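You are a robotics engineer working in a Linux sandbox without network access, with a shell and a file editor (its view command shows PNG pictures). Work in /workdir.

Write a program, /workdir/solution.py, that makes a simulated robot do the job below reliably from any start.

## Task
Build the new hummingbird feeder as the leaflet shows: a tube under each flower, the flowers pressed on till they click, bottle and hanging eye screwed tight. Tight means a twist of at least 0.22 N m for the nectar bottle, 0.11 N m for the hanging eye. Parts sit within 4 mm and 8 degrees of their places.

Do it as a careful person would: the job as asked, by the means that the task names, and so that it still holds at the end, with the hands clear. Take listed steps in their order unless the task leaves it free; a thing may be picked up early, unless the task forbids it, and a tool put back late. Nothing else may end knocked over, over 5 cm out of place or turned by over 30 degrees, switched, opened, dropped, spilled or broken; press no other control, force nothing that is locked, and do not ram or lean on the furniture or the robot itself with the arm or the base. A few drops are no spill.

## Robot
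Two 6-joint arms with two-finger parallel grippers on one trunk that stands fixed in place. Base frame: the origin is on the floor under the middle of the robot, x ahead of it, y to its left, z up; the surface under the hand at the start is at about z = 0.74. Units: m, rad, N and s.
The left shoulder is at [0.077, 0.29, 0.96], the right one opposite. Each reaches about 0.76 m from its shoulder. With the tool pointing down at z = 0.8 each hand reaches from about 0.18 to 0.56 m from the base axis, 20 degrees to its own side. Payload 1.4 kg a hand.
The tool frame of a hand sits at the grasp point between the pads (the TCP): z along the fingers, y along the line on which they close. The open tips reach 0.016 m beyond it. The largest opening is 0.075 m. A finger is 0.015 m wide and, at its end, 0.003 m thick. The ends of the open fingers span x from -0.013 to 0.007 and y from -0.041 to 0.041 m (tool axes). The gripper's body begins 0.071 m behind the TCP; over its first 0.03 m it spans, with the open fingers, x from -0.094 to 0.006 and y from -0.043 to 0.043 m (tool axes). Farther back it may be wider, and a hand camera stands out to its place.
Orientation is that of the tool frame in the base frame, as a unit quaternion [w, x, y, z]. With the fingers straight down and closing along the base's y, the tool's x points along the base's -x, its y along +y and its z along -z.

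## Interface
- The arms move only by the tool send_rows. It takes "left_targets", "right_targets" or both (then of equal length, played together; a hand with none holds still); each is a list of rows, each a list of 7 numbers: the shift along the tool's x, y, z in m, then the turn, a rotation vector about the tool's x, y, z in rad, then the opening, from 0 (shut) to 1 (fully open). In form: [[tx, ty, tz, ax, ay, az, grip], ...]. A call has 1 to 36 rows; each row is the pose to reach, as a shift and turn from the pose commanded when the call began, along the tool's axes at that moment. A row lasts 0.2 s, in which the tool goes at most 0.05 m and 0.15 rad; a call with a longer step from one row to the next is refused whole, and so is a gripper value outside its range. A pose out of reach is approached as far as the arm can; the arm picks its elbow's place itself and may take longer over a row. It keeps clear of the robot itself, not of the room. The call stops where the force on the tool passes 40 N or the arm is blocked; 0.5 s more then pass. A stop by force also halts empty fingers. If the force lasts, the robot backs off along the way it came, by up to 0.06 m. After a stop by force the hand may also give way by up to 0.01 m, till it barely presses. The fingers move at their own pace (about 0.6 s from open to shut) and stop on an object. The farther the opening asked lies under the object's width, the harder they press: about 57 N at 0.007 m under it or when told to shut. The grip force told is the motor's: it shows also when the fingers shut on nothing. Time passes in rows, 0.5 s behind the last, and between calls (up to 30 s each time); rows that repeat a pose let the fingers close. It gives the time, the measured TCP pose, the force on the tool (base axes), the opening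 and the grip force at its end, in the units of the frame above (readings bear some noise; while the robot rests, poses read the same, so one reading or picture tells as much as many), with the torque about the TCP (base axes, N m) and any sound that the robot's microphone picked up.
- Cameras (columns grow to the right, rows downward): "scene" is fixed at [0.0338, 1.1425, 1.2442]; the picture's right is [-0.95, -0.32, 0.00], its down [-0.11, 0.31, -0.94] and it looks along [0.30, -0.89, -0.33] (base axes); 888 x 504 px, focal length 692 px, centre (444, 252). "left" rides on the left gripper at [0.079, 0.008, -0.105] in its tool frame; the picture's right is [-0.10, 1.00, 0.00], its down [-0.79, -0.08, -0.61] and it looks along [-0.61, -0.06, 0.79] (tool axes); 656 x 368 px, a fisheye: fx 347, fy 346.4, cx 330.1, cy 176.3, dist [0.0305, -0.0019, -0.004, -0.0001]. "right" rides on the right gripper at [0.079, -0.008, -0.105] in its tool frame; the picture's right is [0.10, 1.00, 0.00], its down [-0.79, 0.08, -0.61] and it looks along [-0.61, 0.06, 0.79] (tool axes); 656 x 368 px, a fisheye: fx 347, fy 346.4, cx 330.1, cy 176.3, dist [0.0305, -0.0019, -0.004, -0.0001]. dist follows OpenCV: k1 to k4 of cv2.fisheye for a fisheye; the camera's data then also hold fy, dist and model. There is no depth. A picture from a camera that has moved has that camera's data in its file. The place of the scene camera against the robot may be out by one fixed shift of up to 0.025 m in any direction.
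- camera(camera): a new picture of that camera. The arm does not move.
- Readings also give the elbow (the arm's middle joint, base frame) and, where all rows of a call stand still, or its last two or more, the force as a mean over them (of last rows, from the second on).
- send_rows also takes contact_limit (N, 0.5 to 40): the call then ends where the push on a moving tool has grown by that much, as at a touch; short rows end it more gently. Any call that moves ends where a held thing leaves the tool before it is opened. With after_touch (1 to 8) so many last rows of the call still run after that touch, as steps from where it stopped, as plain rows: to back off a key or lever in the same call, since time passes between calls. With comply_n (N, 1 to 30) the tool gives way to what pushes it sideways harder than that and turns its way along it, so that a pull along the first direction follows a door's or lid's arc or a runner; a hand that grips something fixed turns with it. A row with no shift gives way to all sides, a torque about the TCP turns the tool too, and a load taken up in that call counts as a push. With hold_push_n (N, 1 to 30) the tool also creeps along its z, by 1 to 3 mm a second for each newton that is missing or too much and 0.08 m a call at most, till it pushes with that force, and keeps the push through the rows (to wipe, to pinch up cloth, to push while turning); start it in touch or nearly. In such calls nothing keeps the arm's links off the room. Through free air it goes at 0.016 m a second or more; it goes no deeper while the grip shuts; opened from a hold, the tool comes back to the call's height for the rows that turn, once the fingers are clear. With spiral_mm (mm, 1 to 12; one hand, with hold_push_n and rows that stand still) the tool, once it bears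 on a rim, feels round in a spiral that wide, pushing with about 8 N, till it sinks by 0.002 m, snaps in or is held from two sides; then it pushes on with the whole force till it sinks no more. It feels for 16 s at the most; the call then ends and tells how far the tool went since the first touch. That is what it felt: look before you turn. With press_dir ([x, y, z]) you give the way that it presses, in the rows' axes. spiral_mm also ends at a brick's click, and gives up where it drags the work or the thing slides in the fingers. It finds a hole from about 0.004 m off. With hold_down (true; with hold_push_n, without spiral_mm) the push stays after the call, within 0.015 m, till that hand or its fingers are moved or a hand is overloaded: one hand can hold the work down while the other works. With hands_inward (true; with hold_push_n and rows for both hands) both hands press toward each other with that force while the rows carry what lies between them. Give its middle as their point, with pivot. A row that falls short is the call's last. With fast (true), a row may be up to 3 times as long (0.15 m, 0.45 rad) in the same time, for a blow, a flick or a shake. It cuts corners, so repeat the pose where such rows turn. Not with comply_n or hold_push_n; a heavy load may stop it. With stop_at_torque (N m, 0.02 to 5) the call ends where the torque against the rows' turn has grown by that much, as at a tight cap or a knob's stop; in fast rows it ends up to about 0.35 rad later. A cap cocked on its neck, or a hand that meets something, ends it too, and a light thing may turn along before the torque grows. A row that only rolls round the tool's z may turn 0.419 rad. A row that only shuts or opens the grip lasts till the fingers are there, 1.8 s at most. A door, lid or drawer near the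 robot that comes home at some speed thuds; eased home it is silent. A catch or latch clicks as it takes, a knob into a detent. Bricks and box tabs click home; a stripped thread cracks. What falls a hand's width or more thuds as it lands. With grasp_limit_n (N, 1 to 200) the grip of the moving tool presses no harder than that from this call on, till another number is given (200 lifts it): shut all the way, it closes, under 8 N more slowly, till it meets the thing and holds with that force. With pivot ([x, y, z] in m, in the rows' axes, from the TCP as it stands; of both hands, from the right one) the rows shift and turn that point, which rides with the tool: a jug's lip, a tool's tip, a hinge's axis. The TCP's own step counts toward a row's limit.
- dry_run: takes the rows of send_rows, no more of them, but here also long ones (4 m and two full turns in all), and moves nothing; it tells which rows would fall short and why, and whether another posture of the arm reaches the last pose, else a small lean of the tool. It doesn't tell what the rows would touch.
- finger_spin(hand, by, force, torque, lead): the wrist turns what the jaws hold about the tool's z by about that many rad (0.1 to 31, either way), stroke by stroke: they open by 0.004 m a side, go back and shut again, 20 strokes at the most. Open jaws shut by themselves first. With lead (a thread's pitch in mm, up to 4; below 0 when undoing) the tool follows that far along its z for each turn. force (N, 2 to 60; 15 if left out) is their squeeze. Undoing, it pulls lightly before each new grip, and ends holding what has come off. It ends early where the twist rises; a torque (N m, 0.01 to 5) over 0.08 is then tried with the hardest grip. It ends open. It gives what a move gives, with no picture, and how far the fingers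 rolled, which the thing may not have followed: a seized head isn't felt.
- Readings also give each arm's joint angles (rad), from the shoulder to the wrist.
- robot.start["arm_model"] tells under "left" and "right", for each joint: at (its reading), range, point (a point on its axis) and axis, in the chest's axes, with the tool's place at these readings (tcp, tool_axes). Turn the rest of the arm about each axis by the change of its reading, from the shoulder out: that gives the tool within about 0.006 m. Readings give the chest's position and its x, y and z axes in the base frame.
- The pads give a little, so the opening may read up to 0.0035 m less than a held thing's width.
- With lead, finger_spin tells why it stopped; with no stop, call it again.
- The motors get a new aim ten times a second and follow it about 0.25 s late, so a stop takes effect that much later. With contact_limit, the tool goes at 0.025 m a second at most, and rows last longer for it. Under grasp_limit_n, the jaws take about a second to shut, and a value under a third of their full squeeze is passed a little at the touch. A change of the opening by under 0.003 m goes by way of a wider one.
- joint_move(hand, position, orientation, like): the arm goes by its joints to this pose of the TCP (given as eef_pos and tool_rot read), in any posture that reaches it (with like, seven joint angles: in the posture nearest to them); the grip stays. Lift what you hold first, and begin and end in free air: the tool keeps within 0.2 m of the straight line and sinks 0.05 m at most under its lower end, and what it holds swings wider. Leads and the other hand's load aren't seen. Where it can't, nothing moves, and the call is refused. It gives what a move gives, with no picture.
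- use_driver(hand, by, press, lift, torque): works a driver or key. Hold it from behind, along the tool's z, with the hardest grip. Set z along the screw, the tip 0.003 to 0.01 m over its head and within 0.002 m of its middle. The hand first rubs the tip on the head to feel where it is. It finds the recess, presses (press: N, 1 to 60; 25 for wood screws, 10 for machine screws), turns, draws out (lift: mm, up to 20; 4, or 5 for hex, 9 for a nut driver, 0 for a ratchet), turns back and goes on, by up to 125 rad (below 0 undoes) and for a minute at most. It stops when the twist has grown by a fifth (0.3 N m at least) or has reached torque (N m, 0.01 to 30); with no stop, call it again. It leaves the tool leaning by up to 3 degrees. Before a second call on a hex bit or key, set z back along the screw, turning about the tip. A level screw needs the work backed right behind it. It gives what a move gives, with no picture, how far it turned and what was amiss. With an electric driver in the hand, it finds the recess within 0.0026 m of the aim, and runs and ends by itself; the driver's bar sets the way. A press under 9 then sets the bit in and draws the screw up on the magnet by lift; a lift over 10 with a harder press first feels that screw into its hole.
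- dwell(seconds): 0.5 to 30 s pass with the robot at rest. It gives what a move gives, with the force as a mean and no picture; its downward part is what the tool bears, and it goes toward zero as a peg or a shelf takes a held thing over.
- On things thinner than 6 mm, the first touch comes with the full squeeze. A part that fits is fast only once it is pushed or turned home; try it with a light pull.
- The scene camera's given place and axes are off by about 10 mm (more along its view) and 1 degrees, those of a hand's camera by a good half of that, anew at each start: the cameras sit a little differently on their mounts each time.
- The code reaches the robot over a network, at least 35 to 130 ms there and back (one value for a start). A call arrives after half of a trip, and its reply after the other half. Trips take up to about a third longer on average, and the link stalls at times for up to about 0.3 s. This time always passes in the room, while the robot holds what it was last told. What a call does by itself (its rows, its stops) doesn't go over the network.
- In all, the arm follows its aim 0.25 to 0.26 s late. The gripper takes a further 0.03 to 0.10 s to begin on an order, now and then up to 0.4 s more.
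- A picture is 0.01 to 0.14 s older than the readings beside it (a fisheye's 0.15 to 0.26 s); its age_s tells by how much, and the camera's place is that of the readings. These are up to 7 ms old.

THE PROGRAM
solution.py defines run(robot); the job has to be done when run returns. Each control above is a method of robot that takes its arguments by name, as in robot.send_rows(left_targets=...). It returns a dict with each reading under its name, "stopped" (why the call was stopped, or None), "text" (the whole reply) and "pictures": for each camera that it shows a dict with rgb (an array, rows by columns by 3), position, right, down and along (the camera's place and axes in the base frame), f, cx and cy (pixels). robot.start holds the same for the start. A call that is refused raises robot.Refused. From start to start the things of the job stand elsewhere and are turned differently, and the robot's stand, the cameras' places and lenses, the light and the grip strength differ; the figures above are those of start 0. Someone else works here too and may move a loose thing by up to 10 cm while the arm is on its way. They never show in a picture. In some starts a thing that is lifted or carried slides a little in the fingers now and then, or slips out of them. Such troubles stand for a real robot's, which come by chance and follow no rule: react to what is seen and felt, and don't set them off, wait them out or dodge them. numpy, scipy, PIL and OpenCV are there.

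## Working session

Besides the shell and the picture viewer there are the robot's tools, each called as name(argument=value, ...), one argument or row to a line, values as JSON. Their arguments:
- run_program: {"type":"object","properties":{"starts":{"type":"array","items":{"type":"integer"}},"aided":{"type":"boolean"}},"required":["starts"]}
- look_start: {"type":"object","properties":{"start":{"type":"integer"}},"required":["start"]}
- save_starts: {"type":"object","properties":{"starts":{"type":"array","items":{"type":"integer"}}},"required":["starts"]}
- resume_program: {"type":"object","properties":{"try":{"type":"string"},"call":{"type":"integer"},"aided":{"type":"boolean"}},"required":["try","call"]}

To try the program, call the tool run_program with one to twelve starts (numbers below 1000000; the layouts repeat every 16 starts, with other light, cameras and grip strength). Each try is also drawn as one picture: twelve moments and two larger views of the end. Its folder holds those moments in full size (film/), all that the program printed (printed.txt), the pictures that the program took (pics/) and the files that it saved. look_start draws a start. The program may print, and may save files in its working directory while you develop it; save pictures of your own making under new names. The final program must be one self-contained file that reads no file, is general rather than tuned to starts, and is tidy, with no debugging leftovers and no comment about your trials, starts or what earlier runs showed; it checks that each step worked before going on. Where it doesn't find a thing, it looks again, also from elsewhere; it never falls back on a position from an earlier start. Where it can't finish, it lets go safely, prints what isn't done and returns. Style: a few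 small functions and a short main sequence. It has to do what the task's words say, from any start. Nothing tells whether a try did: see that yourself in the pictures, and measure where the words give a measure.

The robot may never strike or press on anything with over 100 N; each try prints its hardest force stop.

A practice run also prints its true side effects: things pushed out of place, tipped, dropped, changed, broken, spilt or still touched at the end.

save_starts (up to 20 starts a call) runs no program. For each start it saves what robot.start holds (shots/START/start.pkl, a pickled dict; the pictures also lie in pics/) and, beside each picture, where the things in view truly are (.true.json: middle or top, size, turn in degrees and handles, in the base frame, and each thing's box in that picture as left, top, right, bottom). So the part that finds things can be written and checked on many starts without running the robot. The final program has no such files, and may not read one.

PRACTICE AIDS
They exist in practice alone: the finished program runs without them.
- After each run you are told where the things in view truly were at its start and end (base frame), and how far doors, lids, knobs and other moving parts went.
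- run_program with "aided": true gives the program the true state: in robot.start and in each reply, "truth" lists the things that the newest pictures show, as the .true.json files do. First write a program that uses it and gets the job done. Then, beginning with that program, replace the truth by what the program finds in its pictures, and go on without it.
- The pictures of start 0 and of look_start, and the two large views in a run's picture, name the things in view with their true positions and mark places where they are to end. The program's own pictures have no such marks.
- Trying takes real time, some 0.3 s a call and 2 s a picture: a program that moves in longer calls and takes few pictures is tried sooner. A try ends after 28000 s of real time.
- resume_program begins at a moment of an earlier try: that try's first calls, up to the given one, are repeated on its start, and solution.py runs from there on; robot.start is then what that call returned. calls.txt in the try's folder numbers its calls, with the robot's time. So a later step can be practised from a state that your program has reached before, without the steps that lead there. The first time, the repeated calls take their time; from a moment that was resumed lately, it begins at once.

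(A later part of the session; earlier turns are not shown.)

View /workdir/v/m.png

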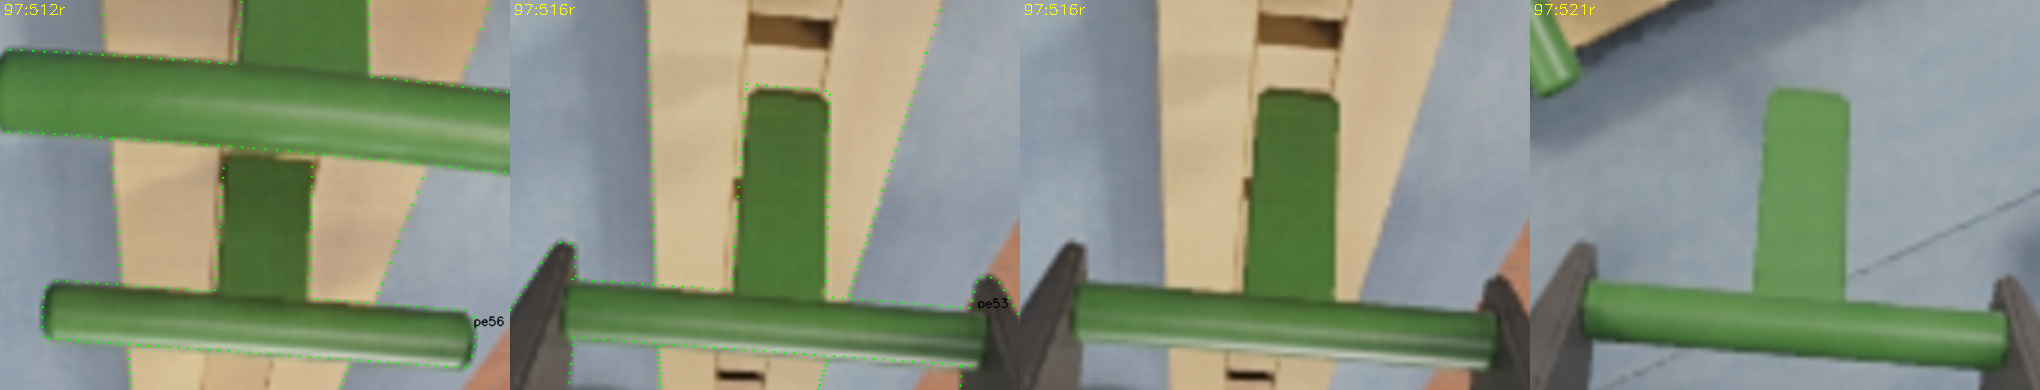

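```bash
cd /workdir && wc -l lib/*.py && cat ed.py && cat lib/p7_job.py
```

```text
   105 lib/dbg.py
   150 lib/p1_base.py
   151 lib/p2_shapes.py
   188 lib/p3_camera.py
   443 lib/p4_world.py
   349 lib/p5_plan.py
   161 lib/p6_arm.py
   571 lib/p7_job.py
  2118 total
import re
def sub(f,a,b,n=1):
    f='/workdir/lib/'+[x for x in __import__('os').listdir('/workdir/lib') if x.startswith(f)][0];s=open(f).read()
    assert s.count(a)>=1 and (n==0 or s.count(a)==n),(f,s.count(a),a);open(f,'w').write(s.replace(a,b))
def put(f,text):
    """replace the def/class that text begins with (same indentation)"""
    f='/workdir/lib/'+[x for x in __import__('os').listdir('/workdir/lib') if x.startswith(f)][0];s=open(f).read();text=text.strip('\n')
    m=re.match(r'( *)((?:def|class) \w+[(:])',text);ind=m.group(1)
    hits=list(re.finditer(r'^'+ind+re.escape(m.group(2))+r'.*\n(?:(?:'+ind+r' +.*)?\n)*',s,re.M));assert len(hits)==1,(f,m.group(2),len(hits))
    h=hits[0];tail=h.group(0)[len(h.group(0).rstrip('\n')):];open(f,'w').write(s[:h.start()]+text+tail+s[h.end():])
# ---------------------------------------------------------------- building

# In the leaflet's order: on what each part sits and where, how deep it goes in,
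# how far short of that it may stop in the fingers, and the push (N) that sets it home.
Place = namedtuple('Place', 'host seats depth short push')
PLACES = {
    'cover': Place('basin', [at(z=0.028)], 0.037, 0.003, 3),
    'tube': Place('cover', [T @ at(0.05, 0, -0.017) for T in FIVE], 0.02, 0.012, 1.5),
    'flower': Place('tube', [at(z=0.0235)], 0.0085, 0.003, 8),
    'perch': Place('basin', [T @ at(0.1039, 0, 0.006) for T in FIVE], 0.0145, 0.004, 3),
    'ring': Place('basin', [at(z=0.05)], 0.015, 0.008, 1.5),
    'bottle': Place('basin', [at(z=0.0605)], 0.0045, 0.0022, 3),
    'moat': Place('bottle', [at(z=0.1)], 0.0345, 0.012, 1.5),
    'eye': Place('bottle', [at(z=0.131)], 0.0035, 0.0018, 2),
}
UPPER_PARTS = ('ring', 'bottle', 'moat', 'eye')
# The twist (N m) to be read at the wrist, with a margin for the joints' friction.
TWISTS = {'bottle': 0.5, 'eye': 0.34}
# By how many mm a held part shows too near the camera, with the hand upright and with it tilted far.
SIGHT_ERRORS = {'cover': (0.7, 0.8), 'tube': (0.2, 3.3), 'flower': (1.4, 2.4), 'perch': (-1.1, -1.5), 'ring': (1.2, 2.2)}
# Where a seat is tried, one after the other, about the place where it shows: mm toward the camera and sideways.
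TRIES = np.array([(0, 0), (0, 0), (-1.3, 0), (1.3, 0), (-2.6, 0), (2.6, 0), (0, 0.9), (0, -0.9), (-4, 0), (4, 0)])
Seat = namedtuple('Seat', 'host T')

# Poses of the right hand from which the table is looked over: x, y, z, turn and tilt.
PARK = (0.27, -0.48, 0.97, 0.9, 0)
VIEWS = [(0.30, -0.18, 0.96, 1.0, 0), (0.42, -0.14, 0.97, 0.3, 0.2), (0.36, -0.24, 0.96, -1.2, 0), (0.43, -0.36, 0.97, 0, 0.2)]
NARROW = 0.008
WORKPLACE = np.array([0.35, 0.0])


def view_pose(side, x, y, z, yaw, tilt):
    sign = 1 if side == 'right' else -1
    return at(x, y * sign, z) @ turn(z=yaw * sign) @ turn(y=-tilt) @ DOWN


def seat_pose(seat, height=0.0):
    return upright(seat.host.pose() @ seat.T @ at(z=height))


def seat_goals(kind, seats):
    return Goals(np.array([seat_pose(seat) for seat in seats]), 0, PLACES[kind].depth)


def offset(body, seat):
    return (body.pose() - seat_pose(seat))[:3, 3]


def sits(body, seat, above=0.0035):
    x, y, z = offset(body, seat)
    return np.hypot(x, y) < 0.004 and -0.01 < z < above and lean(body.pose()) < 0.13


def required(plan, kind):
    if not plan:
        raise Hopeless(f'no hand can get at the {kind}')
    return plan


class Builder:
    def __init__(self, robot):
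        self.robot, self.world = robot, World(robot.start)
        self.arms = {side: Arm(robot, self.world, side) for side in SHOULDER}
        self.busy, self.last_place = self.arms['right'], WORKPLACE
        self.plan, self.deliveries, self.earlier_clicks = None, 0, 0

    @property
    def basin(self):
        return self.world.things('basin')[0]

    @property
    def holder(self):
        return next((arm for arm in self.arms.values() if arm.load), None)

    @property
    def clicks(self):
        """How many flowers have been heard to click on and not to pop off again."""
        return sum(arm.clicks for arm in self.arms.values())

    def loose(self, *kinds):
        return [body for body in self.world.things(*kinds) if not body.parent]

    def fitted(self, *kinds):
        return [body for body in self.world.things(*kinds) if isinstance(body.parent, Body)]

    def missing(self, kind):
        return KINDS[kind].count - sum(body.fast for body in self.fitted(kind))

    def open_seats(self, kind, yaws=(0,)):
        """The seats in which no part of the kind is fast yet, each turned by the yaws."""
        host, done = PLACES[kind].host, [body for body in self.fitted(kind) if body.fast]
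        seats = [Seat(body, T @ turn(z=yaw)) for body in ([self.basin] if host == 'basin' else self.fitted(host))
                 for T in PLACES[kind].seats for yaw in yaws]
        return [seat for seat in seats if all(norm(offset(body, seat)[:2]) > 0.02 for body in done)]

    def choices(self, kind):
        """The open seats in every turn that the part may have there."""
        seats = self.open_seats(kind, np.arange(0, 6.28, KINDS[kind].period if kind in ('cover', 'perch') else pi / 12))
        if not seats:
            raise Hopeless(f'there is no seat for a {kind}')
        return seats

    # ------------------------------------------------------------ looking

    def park(self, arm):
        T = view_pose(arm.side, *PARK)
        if norm((arm.hand.T - T)[:3, 3]) > 0.04:
            arm.travel(T)

    def use(self, side):
        """The arm of that side, with the other one out of its way."""
        for arm in self.arms.values():
            if arm.side != side:
                self.park(arm)
        if self.busy.side != side:
            self.busy = self.arms[side]
            self.busy.rest()
        return self.busy

    def survey(self):
        """Look over the table; the arms' offsets are found from its large things first, then everything is."""
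        large = ('basin', 'cover', 'ring')
        shots = [(side, arm.hand.q, arm.hand.width, Picture(self.robot.start['pictures'][side]['rgb']))
                 for side, arm in self.arms.items()]
        for side, _, _, picture in shots * 2:
            self.world.observe(self.world.hands[side], picture, large)
        for side, view in [('right', PARK), *product(['left'], VIEWS + [PARK]), *product(['right'], VIEWS[::-1])]:
            arm = self.arms[side]
            with suppress(Mishap):
                arm.travel(view_pose(side, *view), NARROW)
            shots.append((side, arm.hand.q, arm.hand.width, arm.look(large)))
        self.world.start_over()
        for side, q, width, picture in shots:
            self.world.hands[side].moved(q, width)
            self.world.observe(self.world.hands[side], picture, KINDS)
        self.find('basin')
        self.basin.fast = True

    def views_of(self, xy):
        """Bring the nearer hand, or else the free one, to one view of a place after another."""
        side, other = ('left', 'right') if xy[1] > 0 else ('right', 'left')
        if self.arms[side].load:
            side, xy = other, np.clip(xy, [0, -0.18], [1, 0.18])
        arm, bearing = self.use(side), np.arctan2(*(xy - SHOULDER[side][:2])[::-1])
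        for yaw in (0, 1.1, -1.1):
            q = raised(arm.hand, at(*xy, 0.85) @ turn(z=bearing + yaw) @ at(x=-0.07) @ DOWN, 0.94)
            if slack(q) > 0.03 and clearance(arm.hand, arm.hand.true_pose(q), NARROW, obstacles(self.world)) > 0.012:
                with suppress(Mishap):
                    arm.travel(arm.hand.true_pose(q), NARROW)
                yield arm

    def find(self, kind):
        """Make sure that a loose thing of the kind is known: look near the last place of work, then all over."""
        places = np.array([self.last_place, *product((0.27, 0.45, 0.62), (-0.48, -0.16, 0.16, 0.48))])
        views = (arm for xy in sorted(places, key=lambda xy: norm(xy - self.last_place)) for arm in self.views_of(xy))
        while not self.loose(kind):
            arm = next(views, None)
            if not arm:
                raise Hopeless(f'no {kind} is to be seen')
            arm.look(KINDS)

    def account(self):
        """Look for the things that have stopped showing where they were, since they may stand in the hands' way."""
        for body in self.world.vanished[:]:
            note('ACCOUNT', body.kind, body.T[:2, 3], self.world.lacks(body.kind))
            views = self.views_of(body.T[:2, 3])
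            while self.world.lacks(body.kind) and (arm := next(views, None)):
                arm.look(KINDS)
        self.world.vanished.clear()

    def inspect(self, kind):
        """Look where something went wrong, until the basin and all parts of the kind have shown again."""
        for arm in self.views_of(self.last_place if self.basin.credit else self.basin.T[:2, 3]):
            picture = arm.look()
            if self.basin_missed() or any(body.missed and body.fast for body in self.fitted(kind)):
                self.world.relocate(picture, arm.hand, self.basin)
            for seat in self.open_seats(kind):
                self.world.probe(picture, arm.hand, kind, self.basin, seat_pose(seat))
            self.world.observe(arm.hand, picture, KINDS)
            if not self.in_doubt(kind):
                return
        for body in self.fitted(kind):
            if self.basin.credit and not body.credit and not (body.fast and kind == 'flower'):
                self.world.forget(body)

    def in_doubt(self, kind):
        return self.world.lacks(kind) or not all(body.credit for body in [self.basin, *self.fitted(kind)])

    def basin_missed(self):
        bodies = [self.basin, *self.fitted('cover', 'bottle')]
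        return any(body.missed for body in bodies) and not any(body.seen for body in bodies)

    def confirm(self, arm, body):
        """Look, and insist that the picture does not tell against the thing being where it is thought to be."""
        picture = arm.look()
        if arm.load and arm.load.quality < 0.65 and self.world.refit(picture, arm.hand, arm.load) > 0.25:
            raise Mishap(f'the {arm.load.kind} has swung in the fingers')
        self.world.reconsider(picture, arm.hand, body)
        if body is not arm.load and (self.basin_missed() if body.kind == 'basin' else body.missed or not body.credit):
            body.credit = 0
            if body.kind == 'tube' or not (body.parent or body.fast):
                self.world.forget(body)
                self.world.observe(arm.hand, picture, KINDS)
            raise Mishap(f'the {body.kind} does not show where it was')

    # ------------------------------------------------------------ taking and leaving

    def grasp(self, arm, plan, distances):
        """From nearby, steer the open fingers round the part by sight and shut them on it."""
        body, hold = plan.body, inv(plan.body.pose()) @ plan.grasp.T
        for distance in distances:
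            self.confirm(arm, body)
            tolerance = 0.004 if distance else 0.0016
            arm.settle(backed_off(body.pose() @ hold, distance), PADS, tolerance, tolerance)
        if norm(arm.error(body.pose() @ hold, PADS)[0]) > 0.005 - plan.grasp.short / 6:
            raise Mishap(f'the fingers did not get round the {body.kind}')
        arm.grip(plan.grasp.width + 0.005)
        for _ in range(2):
            if arm.opening or arm.hand.width > plan.grasp.width + 0.003:
                arm.grip(0, GENTLE if plan.grasp.short else FIRM)
        note('  width', arm.hand.width)
        if not -0.0045 < arm.hand.width - plan.grasp.width < 0.003:
            raise Mishap(f'the fingers missed the {body.kind}')
        body.put(arm.hand, inv(arm.hand.T) @ body.pose(), IN_HAND, 0.4, PADS)
        self.plan, self.deliveries, self.earlier_clicks = plan, 0, self.clicks

    def reach(self, plan):
        arm, self.last_place = self.use(plan.side), plan.grasp.T[:2, 3]
        arm.travel(backed_off(plan.grasp.T, 0.045), plan.opening)
        self.grasp(arm, plan, (0.02, 0.001, 0))
        return arm

    def pick(self, plan):
        arm = self.reach(plan)
        arm.rise({'basin': 0.04, 'perch': 0.025}.get(plan.body.kind, 0.02))
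        self.confirm(arm, plan.body)

    def release(self, arm, seat=None):
        """Stop pushing, open the fingers and draw them back."""
        body = arm.load
        arm.follow([arm.hand.q], hold=0)
        T = body.pose()
        if seat:
            T = at(*seat_pose(seat, offset(body, seat)[2] * (body.kind in TWISTS))[:3, 3]) @ turn(z=heading(T))
            body.put(self.basin, inv(self.basin.pose()) @ T, SEATED, 0.3)
        elif lean(T) < 0.3:
            body.put(None, resting(body.kind, turn(z=heading(T)), T[:2, 3]), STANDING)
        else:
            body.put(None, T, FALLEN)
        arm.grip(max(arm.hand.width, 0.028) + 0.019 if body.kind in TWISTS else arm.hand.width + 0.011)
        arm.move(backed_off(arm.hand.T, 0.025), 0.006)

    def set_down(self, arm, T):
        body, self.last_place = arm.load, T[:2, 3]
        arm.travel(at(z=0.04 if body is self.basin else 0.016) @ T @ inv(body.T))
        self.confirm(arm, body)
        arm.settle(at(z=0.004) @ T @ inv(body.T), PADS, 0.004, 0.003)
        arm.move(at(z=(T - body.pose())[2, 3] - 0.001) @ arm.hand.T, 0.002, push=0.7)
        self.release(arm)
        self.confirm(arm, body)

    def put_away(self, arm):
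        """Leave the load on the table: where it was meant to go, or else anywhere near."""
        stops = table_stops(self.world, arm.load, (arm.hand.T[:2, 3] + MIDDLE[arm.side][:2]) / 2)
        for goals in [self.plan.goals, stops] if self.plan.goals and not self.plan.goals.depth else [stops]:
            goal = easiest_goal(self.world, arm.hand, arm.load, goals)
            if goal is not None:
                return self.set_down(arm, goals.poses[goal])
        T = resting(arm.load.kind, pose(R=arm.load.pose()[:3, :3]), stops.poses[0, :2, 3])
        return self.set_down(arm, T)

    def withdraw(self):
        """After a mishap: remember the pose, feel whether the load is still held, and draw the hand back."""
        arm, body = self.busy, self.busy.load
        arm.hand.setbacks.append(arm.hand.T)
        if body:
            arm.grip(0)
            if arm.hand.width < 0.6 * self.plan.grasp.width:
                self.last_place = arm.hand.T[:2, 3]
                self.lose(body)
            elif self.caught(arm):
                body.fast |= self.clicked(arm)
                self.release(arm, Seat(self.basin, inv(self.basin.pose()) @ body.pose()))
        if not arm.load and not arm.opening:
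            arm.grip(arm.hand.width + 0.012)
        if arm.hand.T[2, 3] < (1.02 if arm.load else 0.93):
            arm.rise(0.04)

    def caught(self, arm):
        """Whether lifting the load might lift the feeder with it."""
        body = arm.load
        threaded = body.kind in TWISTS and any(sits(body, seat) for seat in self.open_seats(body.kind))
        return threaded or self.clicked(arm) or (body.fast and body is not self.basin)

    def lose(self, body):
        if body.kind == 'basin':
            body.put(None, resting('basin', turn(z=heading(body.pose())), body.pose()[:2, 3]), STANDING)
            body.credit = 0
        else:
            self.world.forget(body)

    # ------------------------------------------------------------ fitting

    def peek(self, arm, T):
        """Check on the basin from one side of a pose in which the load will hide it."""
        dots = obstacles(self.world)
        poses = [at(z=height) @ T @ at(y=y) for height, y in product((0.01, 0.04, 0.07), (-0.1, 0.1))]
        costs = [strain(arm.hand, T) + crowding(clearance(arm.hand, T, arm.hand.width, dots, arm.load) - 0.01)
                 + norm((T - arm.hand.T)[:3, 3]) for T in poses]
        if min(costs) < np.inf:
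            arm.travel(poses[np.argmin(costs)])
            self.confirm(arm, self.basin)

    def aim(self, arm, seat, height, tolerance):
        """Hold the load's lower end at a height over its seat, going by what the camera shows of both."""
        body = arm.load
        for _ in range(3):
            self.confirm(arm, self.basin)
            target = seat_pose(seat, height) @ inv(body.T)
            shift, spin = arm.error(target, body.T[:3, 3])
            if norm(shift[:2]) < 1.3 * tolerance and abs(shift[2]) < 0.0015 + tolerance and norm(spin) < 0.05:
                break
            if norm(shift[:2]) > 0.012:
                arm.travel(at(z=0.008) @ target)
            else:
                arm.settle(target, body.T[:3, 3], tolerance, 0.001 + tolerance)
        if norm(arm.error(target, body.T[:3, 3])[0]) > 0.0045 + tolerance:
            raise Mishap(f'the {body.kind} did not get over its seat')

    def lower(self, arm, seat):
        """Lower the load, gently at first, and tell whether it went into the seat."""
        body, place = arm.load, PLACES[arm.load.kind]
        if self.clicked(arm):
            return True
        entry = min(max(place.depth - 0.006, 0), offset(body, seat)[2])
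        for height, short, push, step in ((entry, min(place.short, 0.003), 1.5, 0.002), (0, place.short, place.push, 0.004)):
            arm.move(seat_pose(seat, min(height, offset(body, seat)[2] - 0.001)) @ inv(body.T), step, push=push)
            note('  down', height, offset(body, seat))
            if offset(body, seat)[2] > height + short or self.clicked(arm):
                return self.clicked(arm)
        for push in (12, 18, 25) if body.kind == 'flower' else ():
            if not self.clicked(arm):
                arm.move(at(z=-0.002) @ arm.hand.T, push=push)
        return body.kind != 'flower' or self.clicked(arm)

    def clicked(self, arm):
        self.earlier_clicks = min(self.earlier_clicks, self.clicks)
        return arm.load.kind == 'flower' and self.clicks > self.earlier_clicks

    def insert(self, arm, seat):
        """Set the load into its seat; where it stays on the rim, learn from that, lift it and try a little to one side."""
        body, depth = arm.load, PLACES[arm.load.kind].depth
        if (sits(body, seat, depth) and self.lower(arm, seat)) or body.fast:
            return
        if body.kind == 'cover':
            self.peek(arm, seat_pose(seat, depth + 0.016) @ inv(body.T))
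        arm.travel(seat_pose(seat, depth + 0.016) @ inv(body.T))
        self.aim(arm, seat, depth + 0.007, 0.004)
        drifts, error = [np.zeros(2)], np.interp(tool_tilt(arm.hand.T), (0.35, 0.78), SIGHT_ERRORS.get(body.kind, (0, 0)))
        for shift in (TRIES + [error, 0]) * MM:
            shift = shift @ unit(arm.hand.T[:2, :2].T) - np.mean(drifts, 0)
            aside = Seat(seat.host, at(*shift @ seat.host.pose()[:2, :2]) @ seat.T)
            self.aim(arm, aside, depth + 0.003, 0.0007)
            note('  aimed', offset(body, aside), wrap(heading(body.pose()) - heading(seat_pose(seat))), lean(body.pose()), 'q%.2f' % body.quality)
            if self.lower(arm, aside):
                return
            self.confirm(arm, self.basin)
            if abs(offset(body, seat)[2] - depth) < 0.004:
                self.world.touch(body, seat.host, offset(body, seat)[2] - depth)
            drifts.append(np.clip(offset(body, aside)[:2], -0.003, 0.003))
            note('  touched', offset(body, seat), (offset(body, seat) * [1, 1, 0]) @ arm.hand.T[:3, :2])
            arm.move(at(z=depth + 0.004 - offset(body, seat)[2]) @ arm.hand.T, 0.004)
        self.basin.credit = 0
        raise Mishap(f'the {body.kind} did not go in')

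    def fit(self, arm, seat):
        body, self.last_place = arm.load, self.basin.T[:2, 3]
        self.insert(arm, seat)
        body.fast = body.kind not in TWISTS or self.screw(arm)
        self.leave(arm, seat)

    def leave(self, arm, seat):
        """Let go of a part on its seat, and see that it stays there."""
        body = arm.load
        self.release(arm, seat)
        self.confirm(arm, body)
        note('  after', offset(body, seat), lean(body.pose()), 'q%.2f' % body.quality, body.seen)
        body.fast &= sits(body, seat) or body.kind == 'flower'

    def screw(self, arm):
        """Turn the held part by one stroke; once it resists, go on in small steps. Tells whether it is tight."""
        axis, twist, readings = arm.load.pose()[:3, 3], TWISTS[arm.load.kind], [0]
        reply = arm.turn(axis, sweep(arm.hand, axis, arm.hand.T), push=4, stop_at_torque=0.4 * twist)
        note('  stroke', reply[arm.side + '_ft_torque'][2], arm.load.pose()[:3, 3])
        for _ in range(12 if reply['stopped'] else 0):
            readings.append(arm.turn(axis, 0.02, push=10, twist=twist)[arm.side + '_ft_torque'][2])
            note('  tighten', readings[-1], heading(arm.hand.T @ DOWN), arm.load.pose()[:3, 3])
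            if np.mean(readings[-2:]) >= twist:
                return True
        return False

    # ------------------------------------------------------------ choosing the next step

    def plan_basin(self, points, sides, limit):
        """A move of the basin that brings some of its points within easy reach of those arms, if they are not and there is room."""
        def distance(T):
            return min(norm((apply(T @ inv(self.basin.T), points) - SHOULDER[side])[:, :2], axis=1).mean() for side in sides)

        if distance(self.basin.T) < limit:
            return None
        stops = [resting('basin', turn(z=heading(self.basin.T) + yaw), xy)
                 for xy in free_spots(self.world, self.basin, WORKPLACE, 2) for yaw in ALL_ROUND[::2] if abs(xy[1]) < 0.17]
        stops = np.array([T for T in stops if distance(T) < distance(self.basin.T) - 0.05])
        goals = Goals(stops, np.array([15 * distance(T) for T in stops]), 0)
        return plan_transfer(self.world, self.basin, self.basin.T, goals, obstacles(self.world, self.basin))

    def plan_workplace(self, limit):
        """A move that brings a far basin within easy reach of both arms, or makes room for it there."""
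        basin, distance = self.basin, shoulder_distance(self.basin.T[:2, 3])
        plan = self.plan_basin([basin.T[:3, 3]], SHOULDER, limit)
        for xy in free_spots(self.world, basin, WORKPLACE, 1, self.loose(*UPPER_PARTS)) if distance > limit and not plan else ():
            if abs(xy[1]) < 0.17 and shoulder_distance(xy) < distance - 0.06:
                return self.plan_clearing([basin], UPPER_PARTS, 0.055, np.r_[xy - basin.T[:2, 3], 0])
        return plan

    def plan_clearing(self, bodies, kinds, gap, shift=0):
        """A move that takes a loose part of those kinds, which is nearer than the gap to one of the bodies, well away from it."""
        def distance(other, T):
            return min((load_gap(T, other.mesh, body.dots() + shift) for body in bodies if body is not other), default=1)

        for other in sorted(self.loose(*kinds), key=lambda other: distance(other, other.T)):
            if distance(other, other.T) < gap:
                aside = np.array([0.05, 0.3 * np.sign(other.T[1, 3])]) * (other is not self.basin)
                poses, costs, _ = table_stops(self.world, other, WORKPLACE + aside)
                costs += [3 * (1 - T[2, 2]) if distance(other, T) > gap + 0.01 else np.inf for T in poses]
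                plan = plan_transfer(self.world, other, other.T, Goals(poses, costs, 0), obstacles(self.world, other))
                if plan:
                    return plan
        return None

    def plan_fetch(self, bodies, goals):
        """The easiest move that brings one of the loose parts to a seat, or to a stop on its way there."""
        plan = cheapest(plan_transfer(self.world, body, body.pose(), goals, obstacles(self.world, body)) for body in bodies)
        if not plan or plan.cost > 2.2:
            plan = cheapest([plan, *[plan_relay(self.world, body, goals) for body in ([plan.body] if plan else bodies)]])
        return plan

    def plans(self, kind):
        """Moves that would help, the most urgent first; fallen parts go before the others, while there is a choice of seats."""
        goals, parts = seat_goals(kind, self.choices(kind)), self.loose(kind)
        fallen = [body for body in parts if lean(body.T) > 0.5]
        yield self.plan_clearing(parts, ['bottle'], 0.002)
        if not self.fitted(kind, 'ring'):
            yield self.plan_workplace(0.5 if self.fitted('cover') else 0.45)
        yield self.plan_fetch(fallen, goals)
        yield self.plan_clearing(fallen, PLACES, 0.015)
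        plan = self.plan_fetch([body for body in parts if body not in fallen], goals)
        if (not plan or plan.cost > 2.5) and not self.fitted('ring') and any(within_grasp(self.world, body) for body in parts):
            yield self.plan_clearing([self.basin], ['bottle'], 0.02)
            yield self.plan_basin(goals.poses[:, :3, 3], [plan.side] if plan else SHOULDER, 0.52 if plan else 0.4)
        yield plan
        yield self.plan_clearing(parts, HOLDS, 0.025)

    def fetch(self, kind):
        """Pick up what has to be moved next; if nothing can be, look more closely, then allow the fingers to brush past things."""
        self.account()
        self.find(kind)
        views = self.views_of(self.loose(kind)[0].T[:2, 3])
        for self.world.leeway in (0, 0, 0.004, 0.007):
            plan = next(filter(None, self.plans(kind)), None)
            if plan:
                return self.pick(plan)
            note('REVIEW', kind)
            for arm in views:
                arm.look(KINDS)
            self.find(kind)
        raise Hopeless(f'no hand can get at the {kind}')

    def deliver(self, arm):
        """Take the load to the easiest seat, unless it is bound for the table or has not gone in with this hold."""
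        self.deliveries += 1
        if arm.load.kind in PLACES and self.deliveries <= 3 and (not self.plan.goals or self.plan.goals.depth):
            seats = self.choices(arm.load.kind)
            goal = easiest_goal(self.world, arm.hand, arm.load, seat_goals(arm.load.kind, seats))
            if goal is not None:
                return self.fit(arm, seats[goal])
        return self.put_away(arm)

    def go_on(self, body):
        """Take hold of a part that is on its seat but not yet home, and screw or press it on."""
        seat = min(self.choices(body.kind), key=lambda seat: norm((seat_pose(seat) - body.pose()) * [1, 1, 1, 100]))
        return self.screw_on(body, seat) if body.kind in TWISTS else self.press_on(body, seat)

    def press_on(self, body, seat):
        plan = plan_transfer(self.world, body, body.pose(), seat_goals(body.kind, [seat]), obstacles(self.world, body) - [0, 0, 0.004])
        self.fit(self.reach(required(plan, body.kind)), seat)

    def screw_on(self, body, seat):
        plan = required(plan_stroke(self.world, body), body.kind)
        arm, start = self.use(plan.side), backed_off(plan.grasp.T, 0.02)
        if norm((arm.hand.T - start)[:3, 3]) < 0.025 and arm.opening > plan.opening - 0.004:
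            arm.swing(start)
        else:
            arm.travel(backed_off(start, 0.025), plan.opening)
        self.grasp(arm, plan, (0.001, 0))
        body.fast = self.screw(arm)
        self.leave(arm, seat)

    def advance(self, kind):
        begun = [body for body in self.fitted(kind) if not body.fast]
        if self.holder:
            self.deliver(self.use(self.holder.side))
        elif begun:
            self.go_on(begun[0])
        else:
            self.fetch(kind)

    def complete(self, kind):
        """Fit all parts of one kind, recovering from mishaps."""
        troubled = False
        for _ in range(2 * KINDS[kind].count + 24 + 50 * (kind in TWISTS)):
            try:
                if troubled:
                    self.withdraw()
                    if self.in_doubt(kind):
                        self.inspect(kind)
                    troubled = False
                if not self.missing(kind):
                    return
                checkpoint(self, kind)
                self.advance(kind)
            except Mishap as mishap:
                note('MISHAP', mishap)
                troubled = True
        raise Hopeless(f'the {kind} failed too often')

    def secure_flowers(self):
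        """If a flower has popped off its catch, press on one after the other until it clicks again."""
        flowers = sorted(self.fitted('flower'), key=lambda body: -body.T[2, 3])
        for body in flowers * 2:
            try:
                if self.clicks < len(flowers):
                    self.press_on(body, Seat(self.basin, body.T))
            except (Mishap, Hopeless):
                with suppress(Mishap):
                    self.withdraw()

    def stand_clear(self):
        """Put down what is still held, and take both hands away."""
        for arm in [self.busy, *self.arms.values()] * 2:
            with suppress(Mishap, Hopeless):
                if arm.load:
                    self.put_away(arm)
                self.park(arm)


def run(robot):
    builder = Builder(robot)
    try:
        builder.survey()
        checkpoint(builder, 'survey')
        for kind in PLACES:
            builder.complete(kind)
            builder.secure_flowers()
    except (Hopeless, Mishap) as reason:
        print(f'Cannot go on: {reason}.')
    finally:
        builder.stand_clear()
    left = [f'{builder.missing(kind)} x {kind}' for kind in PLACES if builder.missing(kind)]
    left += ['a flower has not clicked'] * (builder.clicks < len(builder.fitted('flower')))
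    print(f'Not done: {", ".join(left)}.' if left else 'The feeder is built.')
```

```bash
cd /workdir && cat lib/p5_plan.py
```

```text
# ---------------------------------------------------------------- planning

ALL_ROUND = np.arange(24) * pi / 12
TILTS = np.radians([*range(-49, 50, 7), 51.5, 53, 54.5, 56.5])
# With the elbow bent less than this (rad), the hand does not keep still.
STEADY_ELBOW = 0.72
# The lowest corners of the camera and the palm.
BODY_CORNERS = np.array([(x, y * sign, z) for sign in (1, -1)
                         for x, y, z in ((106, 20, -124), (90, 20, -103), (-94, 43, -62), (6, 43, -68))]) * MM
# From the camera along z to what the fingertips hold.
SIGHT_LINE = at(0.0795, 0, -0.1055) @ turn(y=-0.53)
# The robot's own plate and shoulders.
ROBOT = np.array([*product(np.linspace(0.09, 0.15, 6), np.arange(-0.45, 0.46, 0.01), (0.81, 0.835, 0.86)),
                  *[(x + dx, y + dy, z) for x, y, _ in SHOULDER.values()
                    for dx, dy in arc(0.068) for z in np.arange(0.87, 1.1, 0.02)]])

# How a part is held: the height on its axis, the directions in which the pads may close,
# its width there (mm), and a cost for a hold that is only second best.
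HOLDS = {
    'basin': [(57, ALL_ROUND, 18, 0)],
    'cover': [(14.5, ALL_ROUND, 37.6, 0)],
    'tube': [(27, ALL_ROUND, 14.3, 0)],
    'flower': [(14, np.arange(10) * pi / 5, 30, 0), (14, (np.arange(10) + 0.5) * pi / 5, 31, 0.5)],
    'perch': [(37, (pi / 2, -pi / 2), 56, 0), (36, (0, pi), 7.7, 3)],
    'ring': [(3, ALL_ROUND, 35.5, 0)],
    'bottle': [(72, ALL_ROUND, 56, 0)],
    'moat': [(21, ALL_ROUND, 51.5, 0)],
    'eye': [(26, (pi / 2, -pi / 2), 5, 0), (26, (0, pi), 28, 0.25)],
}
# By how much the pads may stay short of a far part's middle, and above it.
SHORTFALLS = [(0, 0), *product((0.006, 0.009, 0.012), (0, 0.0025))]
Grasp = namedtuple('Grasp', 'T width tilt short cost')
Goals = namedtuple('Goals', 'poses costs depth')
Plan = namedtuple('Plan', 'cost body side grasp opening goals')
# The tool's pose about the point that it holds, for each tilt.
APPROACHES = np.array([turn(y=-tilt) @ DOWN @ at(0.001 - 0.003 * np.sin(tilt), 0, -PADS[2]) for tilt in TILTS])


def unknown_dots(world):
    """A steep hill over every large place far back where neither bare table nor a known thing has shown."""
    unknown = cv2.morphologyEx(1 - world.bare, cv2.MORPH_CLOSE, np.ones((5, 5))) & (1 - footprints(world.things(), 0.02))
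    unknown = cv2.morphologyEx(unknown, cv2.MORPH_OPEN, np.ones((11, 11)))
    unknown[(MAP_POINTS[..., 0] < 0.5) | (abs(MAP_POINTS[..., 1]) > 0.52)] = 0
    height = cv2.distanceTransform(unknown, cv2.DIST_L2, 3) * CELL * 3
    return (MAP_POINTS + height[..., None] * [0, 0, 1])[(height > 0) & (height < 0.3)][::3]


def footprints(bodies, margin):
    taken = np.zeros(MAP_CELLS, np.uint8)
    for body in bodies:
        cells = ((body.dots()[:, :2] - MAP_CORNER) / CELL).round().astype(int)
        taken[tuple(np.clip(cells, 0, np.array(MAP_CELLS) - 1).T)] = 1
    return (cv2.distanceTransform(1 - taken, cv2.DIST_L2, 3) * CELL <= margin).astype(np.uint8)


def obstacles(world, moving=None):
    """Dots on everything but what the hands hold, the thing that is to be moved and what rides on it."""
    fixed = [body for body in world.things() + [body for body in world.vanished if world.lacks(body.kind)]
             if not isinstance(body.parent, Hand) and not (moving and moving in (body, body.parent))]
    return np.vstack([ROBOT, unknown_dots(world), *[body.dots() for body in fixed]]).astype('f', order='F')


def tip_corners(opening):
    return np.array([(x, y * (opening / 2 + 0.003), 0.016) for x, y in product((0.006, -0.005), (1, -1))])


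def seen_from(T, dots):
    return T[:3, :3].T.astype('f') @ dots.T - (T[:3, 3] @ T[:3, :3]).astype('f')[:, None]


def hand_gap(T, opening, dots):
    """The gap between the dots and the fingers, palm and camera of a hand at T, as far as it matters."""
    x, y, z = seen_from(T, dots)
    near = (abs(y) < 0.09) & (z < 0.04) & (z - x < 0.055) & ((x < 0.035) | (z < -0.07))
    x, y, z = x[near], abs(y[near]), z[near]
    outer = opening / 2 + np.maximum(0.0057 - 0.17 * z, 0.0035 - 0.375 * z)
    fingers = x - 0.006, z - 0.016, -0.06 - z, 0.7 * (z - x - 0.021), opening / 2 - 0.01 - y, y - outer
    palm = x - 0.009, -0.1 - x, z + 0.06, -0.25 - z, y - 0.053
    camera = x - 0.108, -x, z + 0.1, -0.17 - z, 0.79 * x + 0.61 * z - 0.0078, y - 0.028
    return min(reduce(np.maximum, sides).min(initial=0.04) for sides in (fingers, palm, camera))


def load_gap(T, mesh, dots):
    x, y, z = seen_from(T, dots)
    return np.max([np.hypot(x, y) - mesh.girth, -z, z - 2 * mesh.middle[2]], 0).min()


def clearance(hand, T, opening, dots, load=None):
    """The gap between a hand at T, with its load, and the dots, the table and the zone that the robot keeps out of."""
    gaps = [hand_gap(T, opening, dots) + hand.world.leeway, apply(T, BODY_CORNERS)[:, 2].min() - TABLE_Z,
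            12 * (apply(T, tip_corners(opening))[:, 2].min() - TABLE_Z + 0.001)]
    if T[0, 3] < 0.33 and slack(hand.joints_for(T)) > 0:
        gaps.append(hand_gap(forward(hand.side, hand.joints_for(T)), opening, ROBOT) - 0.016)
    if load:
        gaps.append(load_gap(T @ load.T, load.mesh, dots))
    return min(gaps)


def crowding(gap):
    return np.inf if gap < 0.001 else 3 * max(1 - gap / 0.012, 0) ** 2


def blindness(T, dots):
    """A cost for a pose in which something stands between the camera and the fingertips."""
    x, y, z = seen_from(T @ SIGHT_LINE, dots)
    return 5 * ((np.hypot(x, y) < 0.01) & (z > 0) & (z < 0.115)).any()


def holds(kind, T, rough):
    """Where the pads may close on a part at pose T: point, direction, width and cost. Rough holds take it any way round."""
    for height, directions, width, cost in HOLDS[kind]:
        for direction in np.c_[np.cos(directions), np.sin(directions)] @ T[:3, :2].T:
            yield apply(T, [[0, 0, height * MM]])[0], direction, width * MM, cost
    middle = apply(T, [MESH[kind].middle])[0]
    for direction in np.c_[arc(1), np.zeros(24)] if rough else ():
        extent = (apply(T, MESH[kind].corners) - middle) @ direction
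        if np.ptp(extent) < 0.064:
            yield middle + direction * (extent.min() + extent.max()) / 2, direction, np.ptp(extent), 4


def grasps(kind, T, far=False):
    """Tool poses that hold a part at pose T, with the pads as level as the floor demands; for a far part, poorer ones too."""
    floor = max(apply(T, MESH[kind].corners)[:, 2].min(), TABLE_Z)
    shortfalls = SHORTFALLS if far else SHORTFALLS[:1]
    for (point, (x, y, z), width, cost), (short, high) in product(holds(kind, T, far and abs(T[2, 2]) < 0.5), shortfalls):
        slope = np.clip((point[2] - floor - 0.008) / (width / 2 + 0.012), 0.2, 0.55)
        if abs(z) < slope and short < 0.0065 + 0.19 * width:
            steep, cost = TILTS > (0.7 if short else -pi), cost + 2 * abs(z) + (125 * short) ** 2 + 250 * high
            tools = at(*point) @ turn(z=np.arctan2(-x, y)) @ at(-short, 0, high) @ turn(x=np.arcsin(z)) @ APPROACHES[steep]
            tools[:, 2, 3] += np.maximum(floor + 0.001 - apply(tools, tip_corners(width + 0.012))[..., 2].min(1), 0)
            yield from (Grasp(tool, width, tilt, short, cost) for tool, tilt in zip(tools, TILTS[steep]))


def backed_off(T, distance):
    return at(*unit([0, 0, 1] - T[:3, 2]) * distance) @ T


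def shoulder_distance(xy):
    return min(norm(xy - shoulder[:2]) for shoulder in SHOULDER.values())


def strain(hand, T, reserve=0.0):
    """A cost that grows near the arm's limits and is endless beyond them; a reserve keeps the elbow bent by that much more."""
    q = hand.joints_for(T)
    stretch = np.interp(q[..., 2] - reserve, (0.22, 0.42, 0.7, 0.9), (8, 3, 0.3, 0))
    cost = 0.1 * q[..., 5] ** 2 + np.maximum(0.3 - slack(q), 0) * 2 + stretch
    return np.where((slack(q) > 0.06) & (q[..., 2] > 0.42), cost, np.inf)


def distrust(hand, T):
    """A cost near the poses in which things have gone wrong."""
    scale = np.array([0.6, 0.6, 0.6, 0.06])
    return sum(1.2 * np.exp(-(((T - setback) / scale) ** 2).sum((-1, -2))) for setback in hand.setbacks)


def tool_tilt(T):
    return np.arctan2(-T[..., 2, 0], -T[..., 2, 2])


def awkwardness(hand, T, depth=0):
    """The cost of working at a pose; to set a part into a seat that deep, the camera must look down and the elbow be bent."""
    tilt = tool_tilt(T)
    cost = (tilt - 0.15) ** 2 + distrust(hand, T)
    if not depth:
        return cost + strain(hand, T) + np.minimum(0.2 * strain(hand, at(z=0.02) @ T), 1)
    return cost + np.maximum(strain(hand, T), strain(hand, at(z=depth + 0.008) @ T, 0.22)) + 10 * np.maximum(abs(tilt) - 0.6, 0)


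def cheapest(plans):
    return min(filter(None, plans), key=lambda plan: plan[0], default=None)


def easiest_place(hand, places, costs, width, dots, limit=np.inf):
    """The cost and index of the best of some tool poses at which to let go, if it is under the limit."""
    best = limit, None
    for k in np.argsort(costs)[:40]:
        if costs[k] < best[0] - 0.05:
            higher = dots[dots[:, 2] > apply(places[k], tip_corners(width))[:, 2].min() + 0.005]
            gap = min(clearance(hand, at(z=0.007) @ places[k], width + 0.01, dots), clearance(hand, places[k], width + 0.01, higher))
            best = cheapest([best, (costs[k] + crowding(2 * gap) + blindness(at(z=0.007) @ places[k], dots), k)])
    return best


def easiest_goal(world, hand, body, goals):
    """The index of the goal to which the hand best takes what it holds, or None."""
    places = goals.poses @ inv(body.T)
    costs = awkwardness(hand, places, goals.depth) + goals.costs
    return easiest_place(hand, places, costs, hand.width, obstacles(world, body))[1]


def approach(hand, grasp, dots):
    """The cost of getting the fingers round a part among its neighbours, and the best opening for it."""
    best = np.inf, None
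    for spare, risk in ((0.032, -0.1), (0.019, 0), (0.013, 0.6), (0.009, 2), (0.006, 4)):
        if risk < best[0] and (risk >= 0 or grasp.width < 0.015):
            gap = clearance(hand, grasp.T, grasp.width + spare, dots)
            best = cheapest([best, (crowding(gap) + risk, grasp.width + spare)])
            if gap < -spare / 2:
                break
    if best[1] is None or slack(stretched(hand, backed_off(grasp.T, 0.045))) < 0:
        return np.inf, None
    on_the_way = max(crowding(clearance(hand, backed_off(grasp.T, way), best[1], dots)) for way in (0.02, 0.045))
    return best[0] + on_the_way + blindness(grasp.T, dots), best[1]


def plan_transfer(world, body, start, goals, dots):
    """The easiest arm and grasp for moving a part from a pose to one of the goals."""
    far = shoulder_distance(start[:2, 3]) > (0.62 if lean(start) < 0.5 else 0.48) and not goals.depth
    best, options = Plan(np.inf, *[None] * 5), list(grasps(body.kind, start, far))
    picks = np.reshape([grasp.T for grasp in options], (-1, 4, 4))
    for hand in world.hands.values() if len(picks) and len(goals.poses) else ():
        costs = awkwardness(hand, picks) + [grasp.cost for grasp in options]
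        if body.kind == 'tube':
            costs += 5 * (hand.joints_for(picks)[:, 2] < STEADY_ELBOW + 0.06)
        if body.kind == 'perch' and goals.depth and lean(start) > 0.5:
            costs += 5  # Held that way, its stem does not show.
        usable = np.flatnonzero(costs < best.cost)
        places = goals.poses @ inv(start) @ picks[usable, None]
        costs = costs[usable, None] + awkwardness(hand, places, goals.depth) + goals.costs
        for tried, k in enumerate(np.argsort(costs.min(1))):
            if costs[k].min() + 0.02 * tried >= best.cost:
                break
            grasp = options[usable[k]]
            tight, opening = approach(hand, grasp, dots)
            cost, goal = easiest_place(hand, places[k], costs[k] + tight, grasp.width, dots, best.cost)
            if goal is not None:
                best = Plan(cost, body, hand.side, grasp, opening, goals)
    return best if best.body else None


def free_spots(world, body, centre, count, gone=()):
    """Places on the bare table with room around them for the body, once some things are gone; the nearest to a point first."""
    others = [other for other in world.things() if body not in (other, other.parent) and other not in gone]
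    table = cv2.morphologyEx(world.bare | footprints(world.things(), 0.02), cv2.MORPH_CLOSE, np.ones((7, 7)))
    room = cv2.distanceTransform(table, cv2.DIST_L2, 3) * CELL > max(0.75 * body.mesh.girth, 0.07)
    points, spots = MAP_POINTS[room & (footprints(others, max(body.mesh.radius + 0.015, 0.05)) == 0)][:, :2], []
    while len(points) and len(spots) < count:
        spots.append(points[norm(points - centre, axis=1).argmin()])
        points = points[norm(points - spots[-1], axis=1) > 0.08]
    return spots


def table_stops(world, body, centre):
    """Poses in which the part could be left on free places near a point; slim parts stand badly."""
    tilts = (0, pi / 2) if len(KINDS[body.kind].tilts) > 1 else (0,)
    spins = FIVE if lean(body.pose()) > 2.5 else FIVE[:1]
    stops = [(resting(body.kind, tipped(body.kind, tilt, yaw) @ spin, spot),
              2 * norm(spot - centre) + (4 * (not tilt) if body.kind in ('tube', 'perch') else tilt))
             for spot, tilt, yaw, spin in product(free_spots(world, body, centre, 8 - len(spins)), tilts, ALL_ROUND[::2], spins)]
    if not stops:
        raise Hopeless('there is no room on the table')
    return Goals(*map(np.array, zip(*stops)), 0)


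def within_grasp(world, body):
    return bool(plan_transfer(world, body, body.pose(), Goals(body.pose()[None], 0, 0), obstacles(world, body)))


def plan_relay(world, body, goals):
    """The first move of the easiest way to a goal that leads over one or two stops on the table."""
    dots, start = obstacles(world, body), body.pose()
    stops = table_stops(world, body, np.array([0.42, np.clip(start[1, 3], -0.2, 0.2)]))
    for _ in range(2 * within_grasp(world, body)):
        onward = [plan_transfer(world, body, stop, goals, dots) for stop in stops.poses]
        useful = [k for k, plan in enumerate(onward) if plan]
        goals = Goals(stops.poses[useful], stops.costs[useful] + [1 + onward[k].cost for k in useful], 0)
        plan = plan_transfer(world, body, start, goals, dots)
        if plan or not useful:
            return plan
    return None


def turned_about(axis, T, angles):
    """The pose T turned clockwise about the vertical through a point, by each of the angles."""
    return np.array([at(*axis) @ turn(z=-angle) @ at(*-axis) for angle in angles]) @ T


def sweep(hand, axis, T):
    """How far a hand at T can turn clockwise about the vertical through a point, up to half a turn."""
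    angles = np.linspace(0, 3.1, 32)
    return angles[max(np.cumprod(strain(hand, turned_about(axis, T, angles)) < 0.7).sum() - 1, 0)]


def plan_stroke(world, body):
    """The arm and grasp with which a part on its thread can be turned farthest."""
    plans, axis = [], body.pose()[:3, 3]
    for hand, grasp in product(world.hands.values(), grasps(body.kind, upright(body.pose()))):
        if 0.1 < grasp.tilt < 0.8 and strain(hand, grasp.T) < 0.8 and strain(hand, backed_off(grasp.T, 0.02)) < np.inf:
            cost = 2 * abs(grasp.tilt - 0.24) + grasp.cost + 3 * norm((hand.T - grasp.T)[:3, 3]) + distrust(hand, grasp.T)
            plans.append(Plan(cost - sweep(hand, axis, grasp.T), body, hand.side, grasp, max(grasp.width, 0.028) + 0.019, None))
    return cheapest(plans)


def stretched(hand, T, most=0.5):
    """Joint angles for a pose, with the tool leant outward about its tip by as much as reach demands."""
    axis = np.cross([0, 0, 1], unit((SHOULDER[hand.side] - T[:3, 3]) * [1, 1, 0]))
    for tilt in np.arange(0, most, 0.02):
        q = hand.joints_for(pose(T[:3, 3], rot(axis * tilt) @ T[:3, :3]))
        if slack(q) > 0.025 and q[2] > 0.38:
            return q
    return np.full(6, np.nan)


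def straight(hand, start, end, step):
    """Joint angles along the straight way between two tool poses."""
    shift, spin = end[:3, 3] - start[:3, 3], rotvec(end @ inv(start))
    shares = np.linspace(0, 1, int(max(norm(shift) / step, norm(spin) / 0.09)) + 2)[1:]
    return np.array([stretched(hand, pose(start[:3, 3] + shift * s, rot(spin * s) @ start[:3, :3])) for s in shares])


def raised(hand, T, height):
    """Joint angles for the pose lifted to a height, and drawn in toward the shoulder if reach demands."""
    inward = unit((SHOULDER[hand.side] - T[:3, 3]) * [1, 1, 0])
    for draw in np.arange(0, 0.45, 0.01):
        q = stretched(hand, at(*inward[:2] * draw, max(height - T[2, 3], 0)) @ T, min(0.05 + 5 * draw, 0.8))
        if slack(q) > 0 and q[2] > min(0.38 + 6 * (height - T[2, 3]), 0.7):
            break
    return q


def paced(corners):
    """Joint angles a row apart along straight ways between the corners; a stretched arm goes more slowly."""
    path = [corners[0]]
    for corner in corners[1:]:
        rows = 2
        while rows > 1:
            step = 0.085 * np.clip((path[-1][2] - 0.15) / 0.75, 0.4, 1)
            rows = int(abs((corner - path[-1]) * [1.3, 1.3, 1, 1, 1, 0.7]).max() / step) + 1
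            path.append(path[-1] + (corner - path[-1]) / rows)


def plan_route(world, hand, end, opening, load):
    """The lowest way up, across and down that keeps the hand and its load well clear of everything."""
    dots, best = obstacles(world, load), (-np.inf, None)
    ends = [(T[:3, 3], clearance(hand, T, opening, dots, load)) for T in (hand.T, end)]
    start = hand.true_pose(np.clip(hand.q, Q_LOW + 0.05, Q_HIGH - 0.05))
    for height in min(hand.T[2, 3], end[2, 3]) + np.arange(0, 0.3, 0.025):
        corners = [hand.q, raised(hand, start, height), raised(hand, end, height), stretched(hand, end)]
        if np.isnan(corners).any():
            continue
        path = paced(corners)
        margin = min(clearance(hand, T, opening, dots, load)
                     - min(0.02, *[gap + 0.15 * norm(T[:3, 3] - p) - 0.003 for p, gap in ends])
                     for T in map(hand.true_pose, path))
        best = max(best, (margin, path), key=lambda pair: pair[0])
        if margin > 0:
            break
    return best[1]
```

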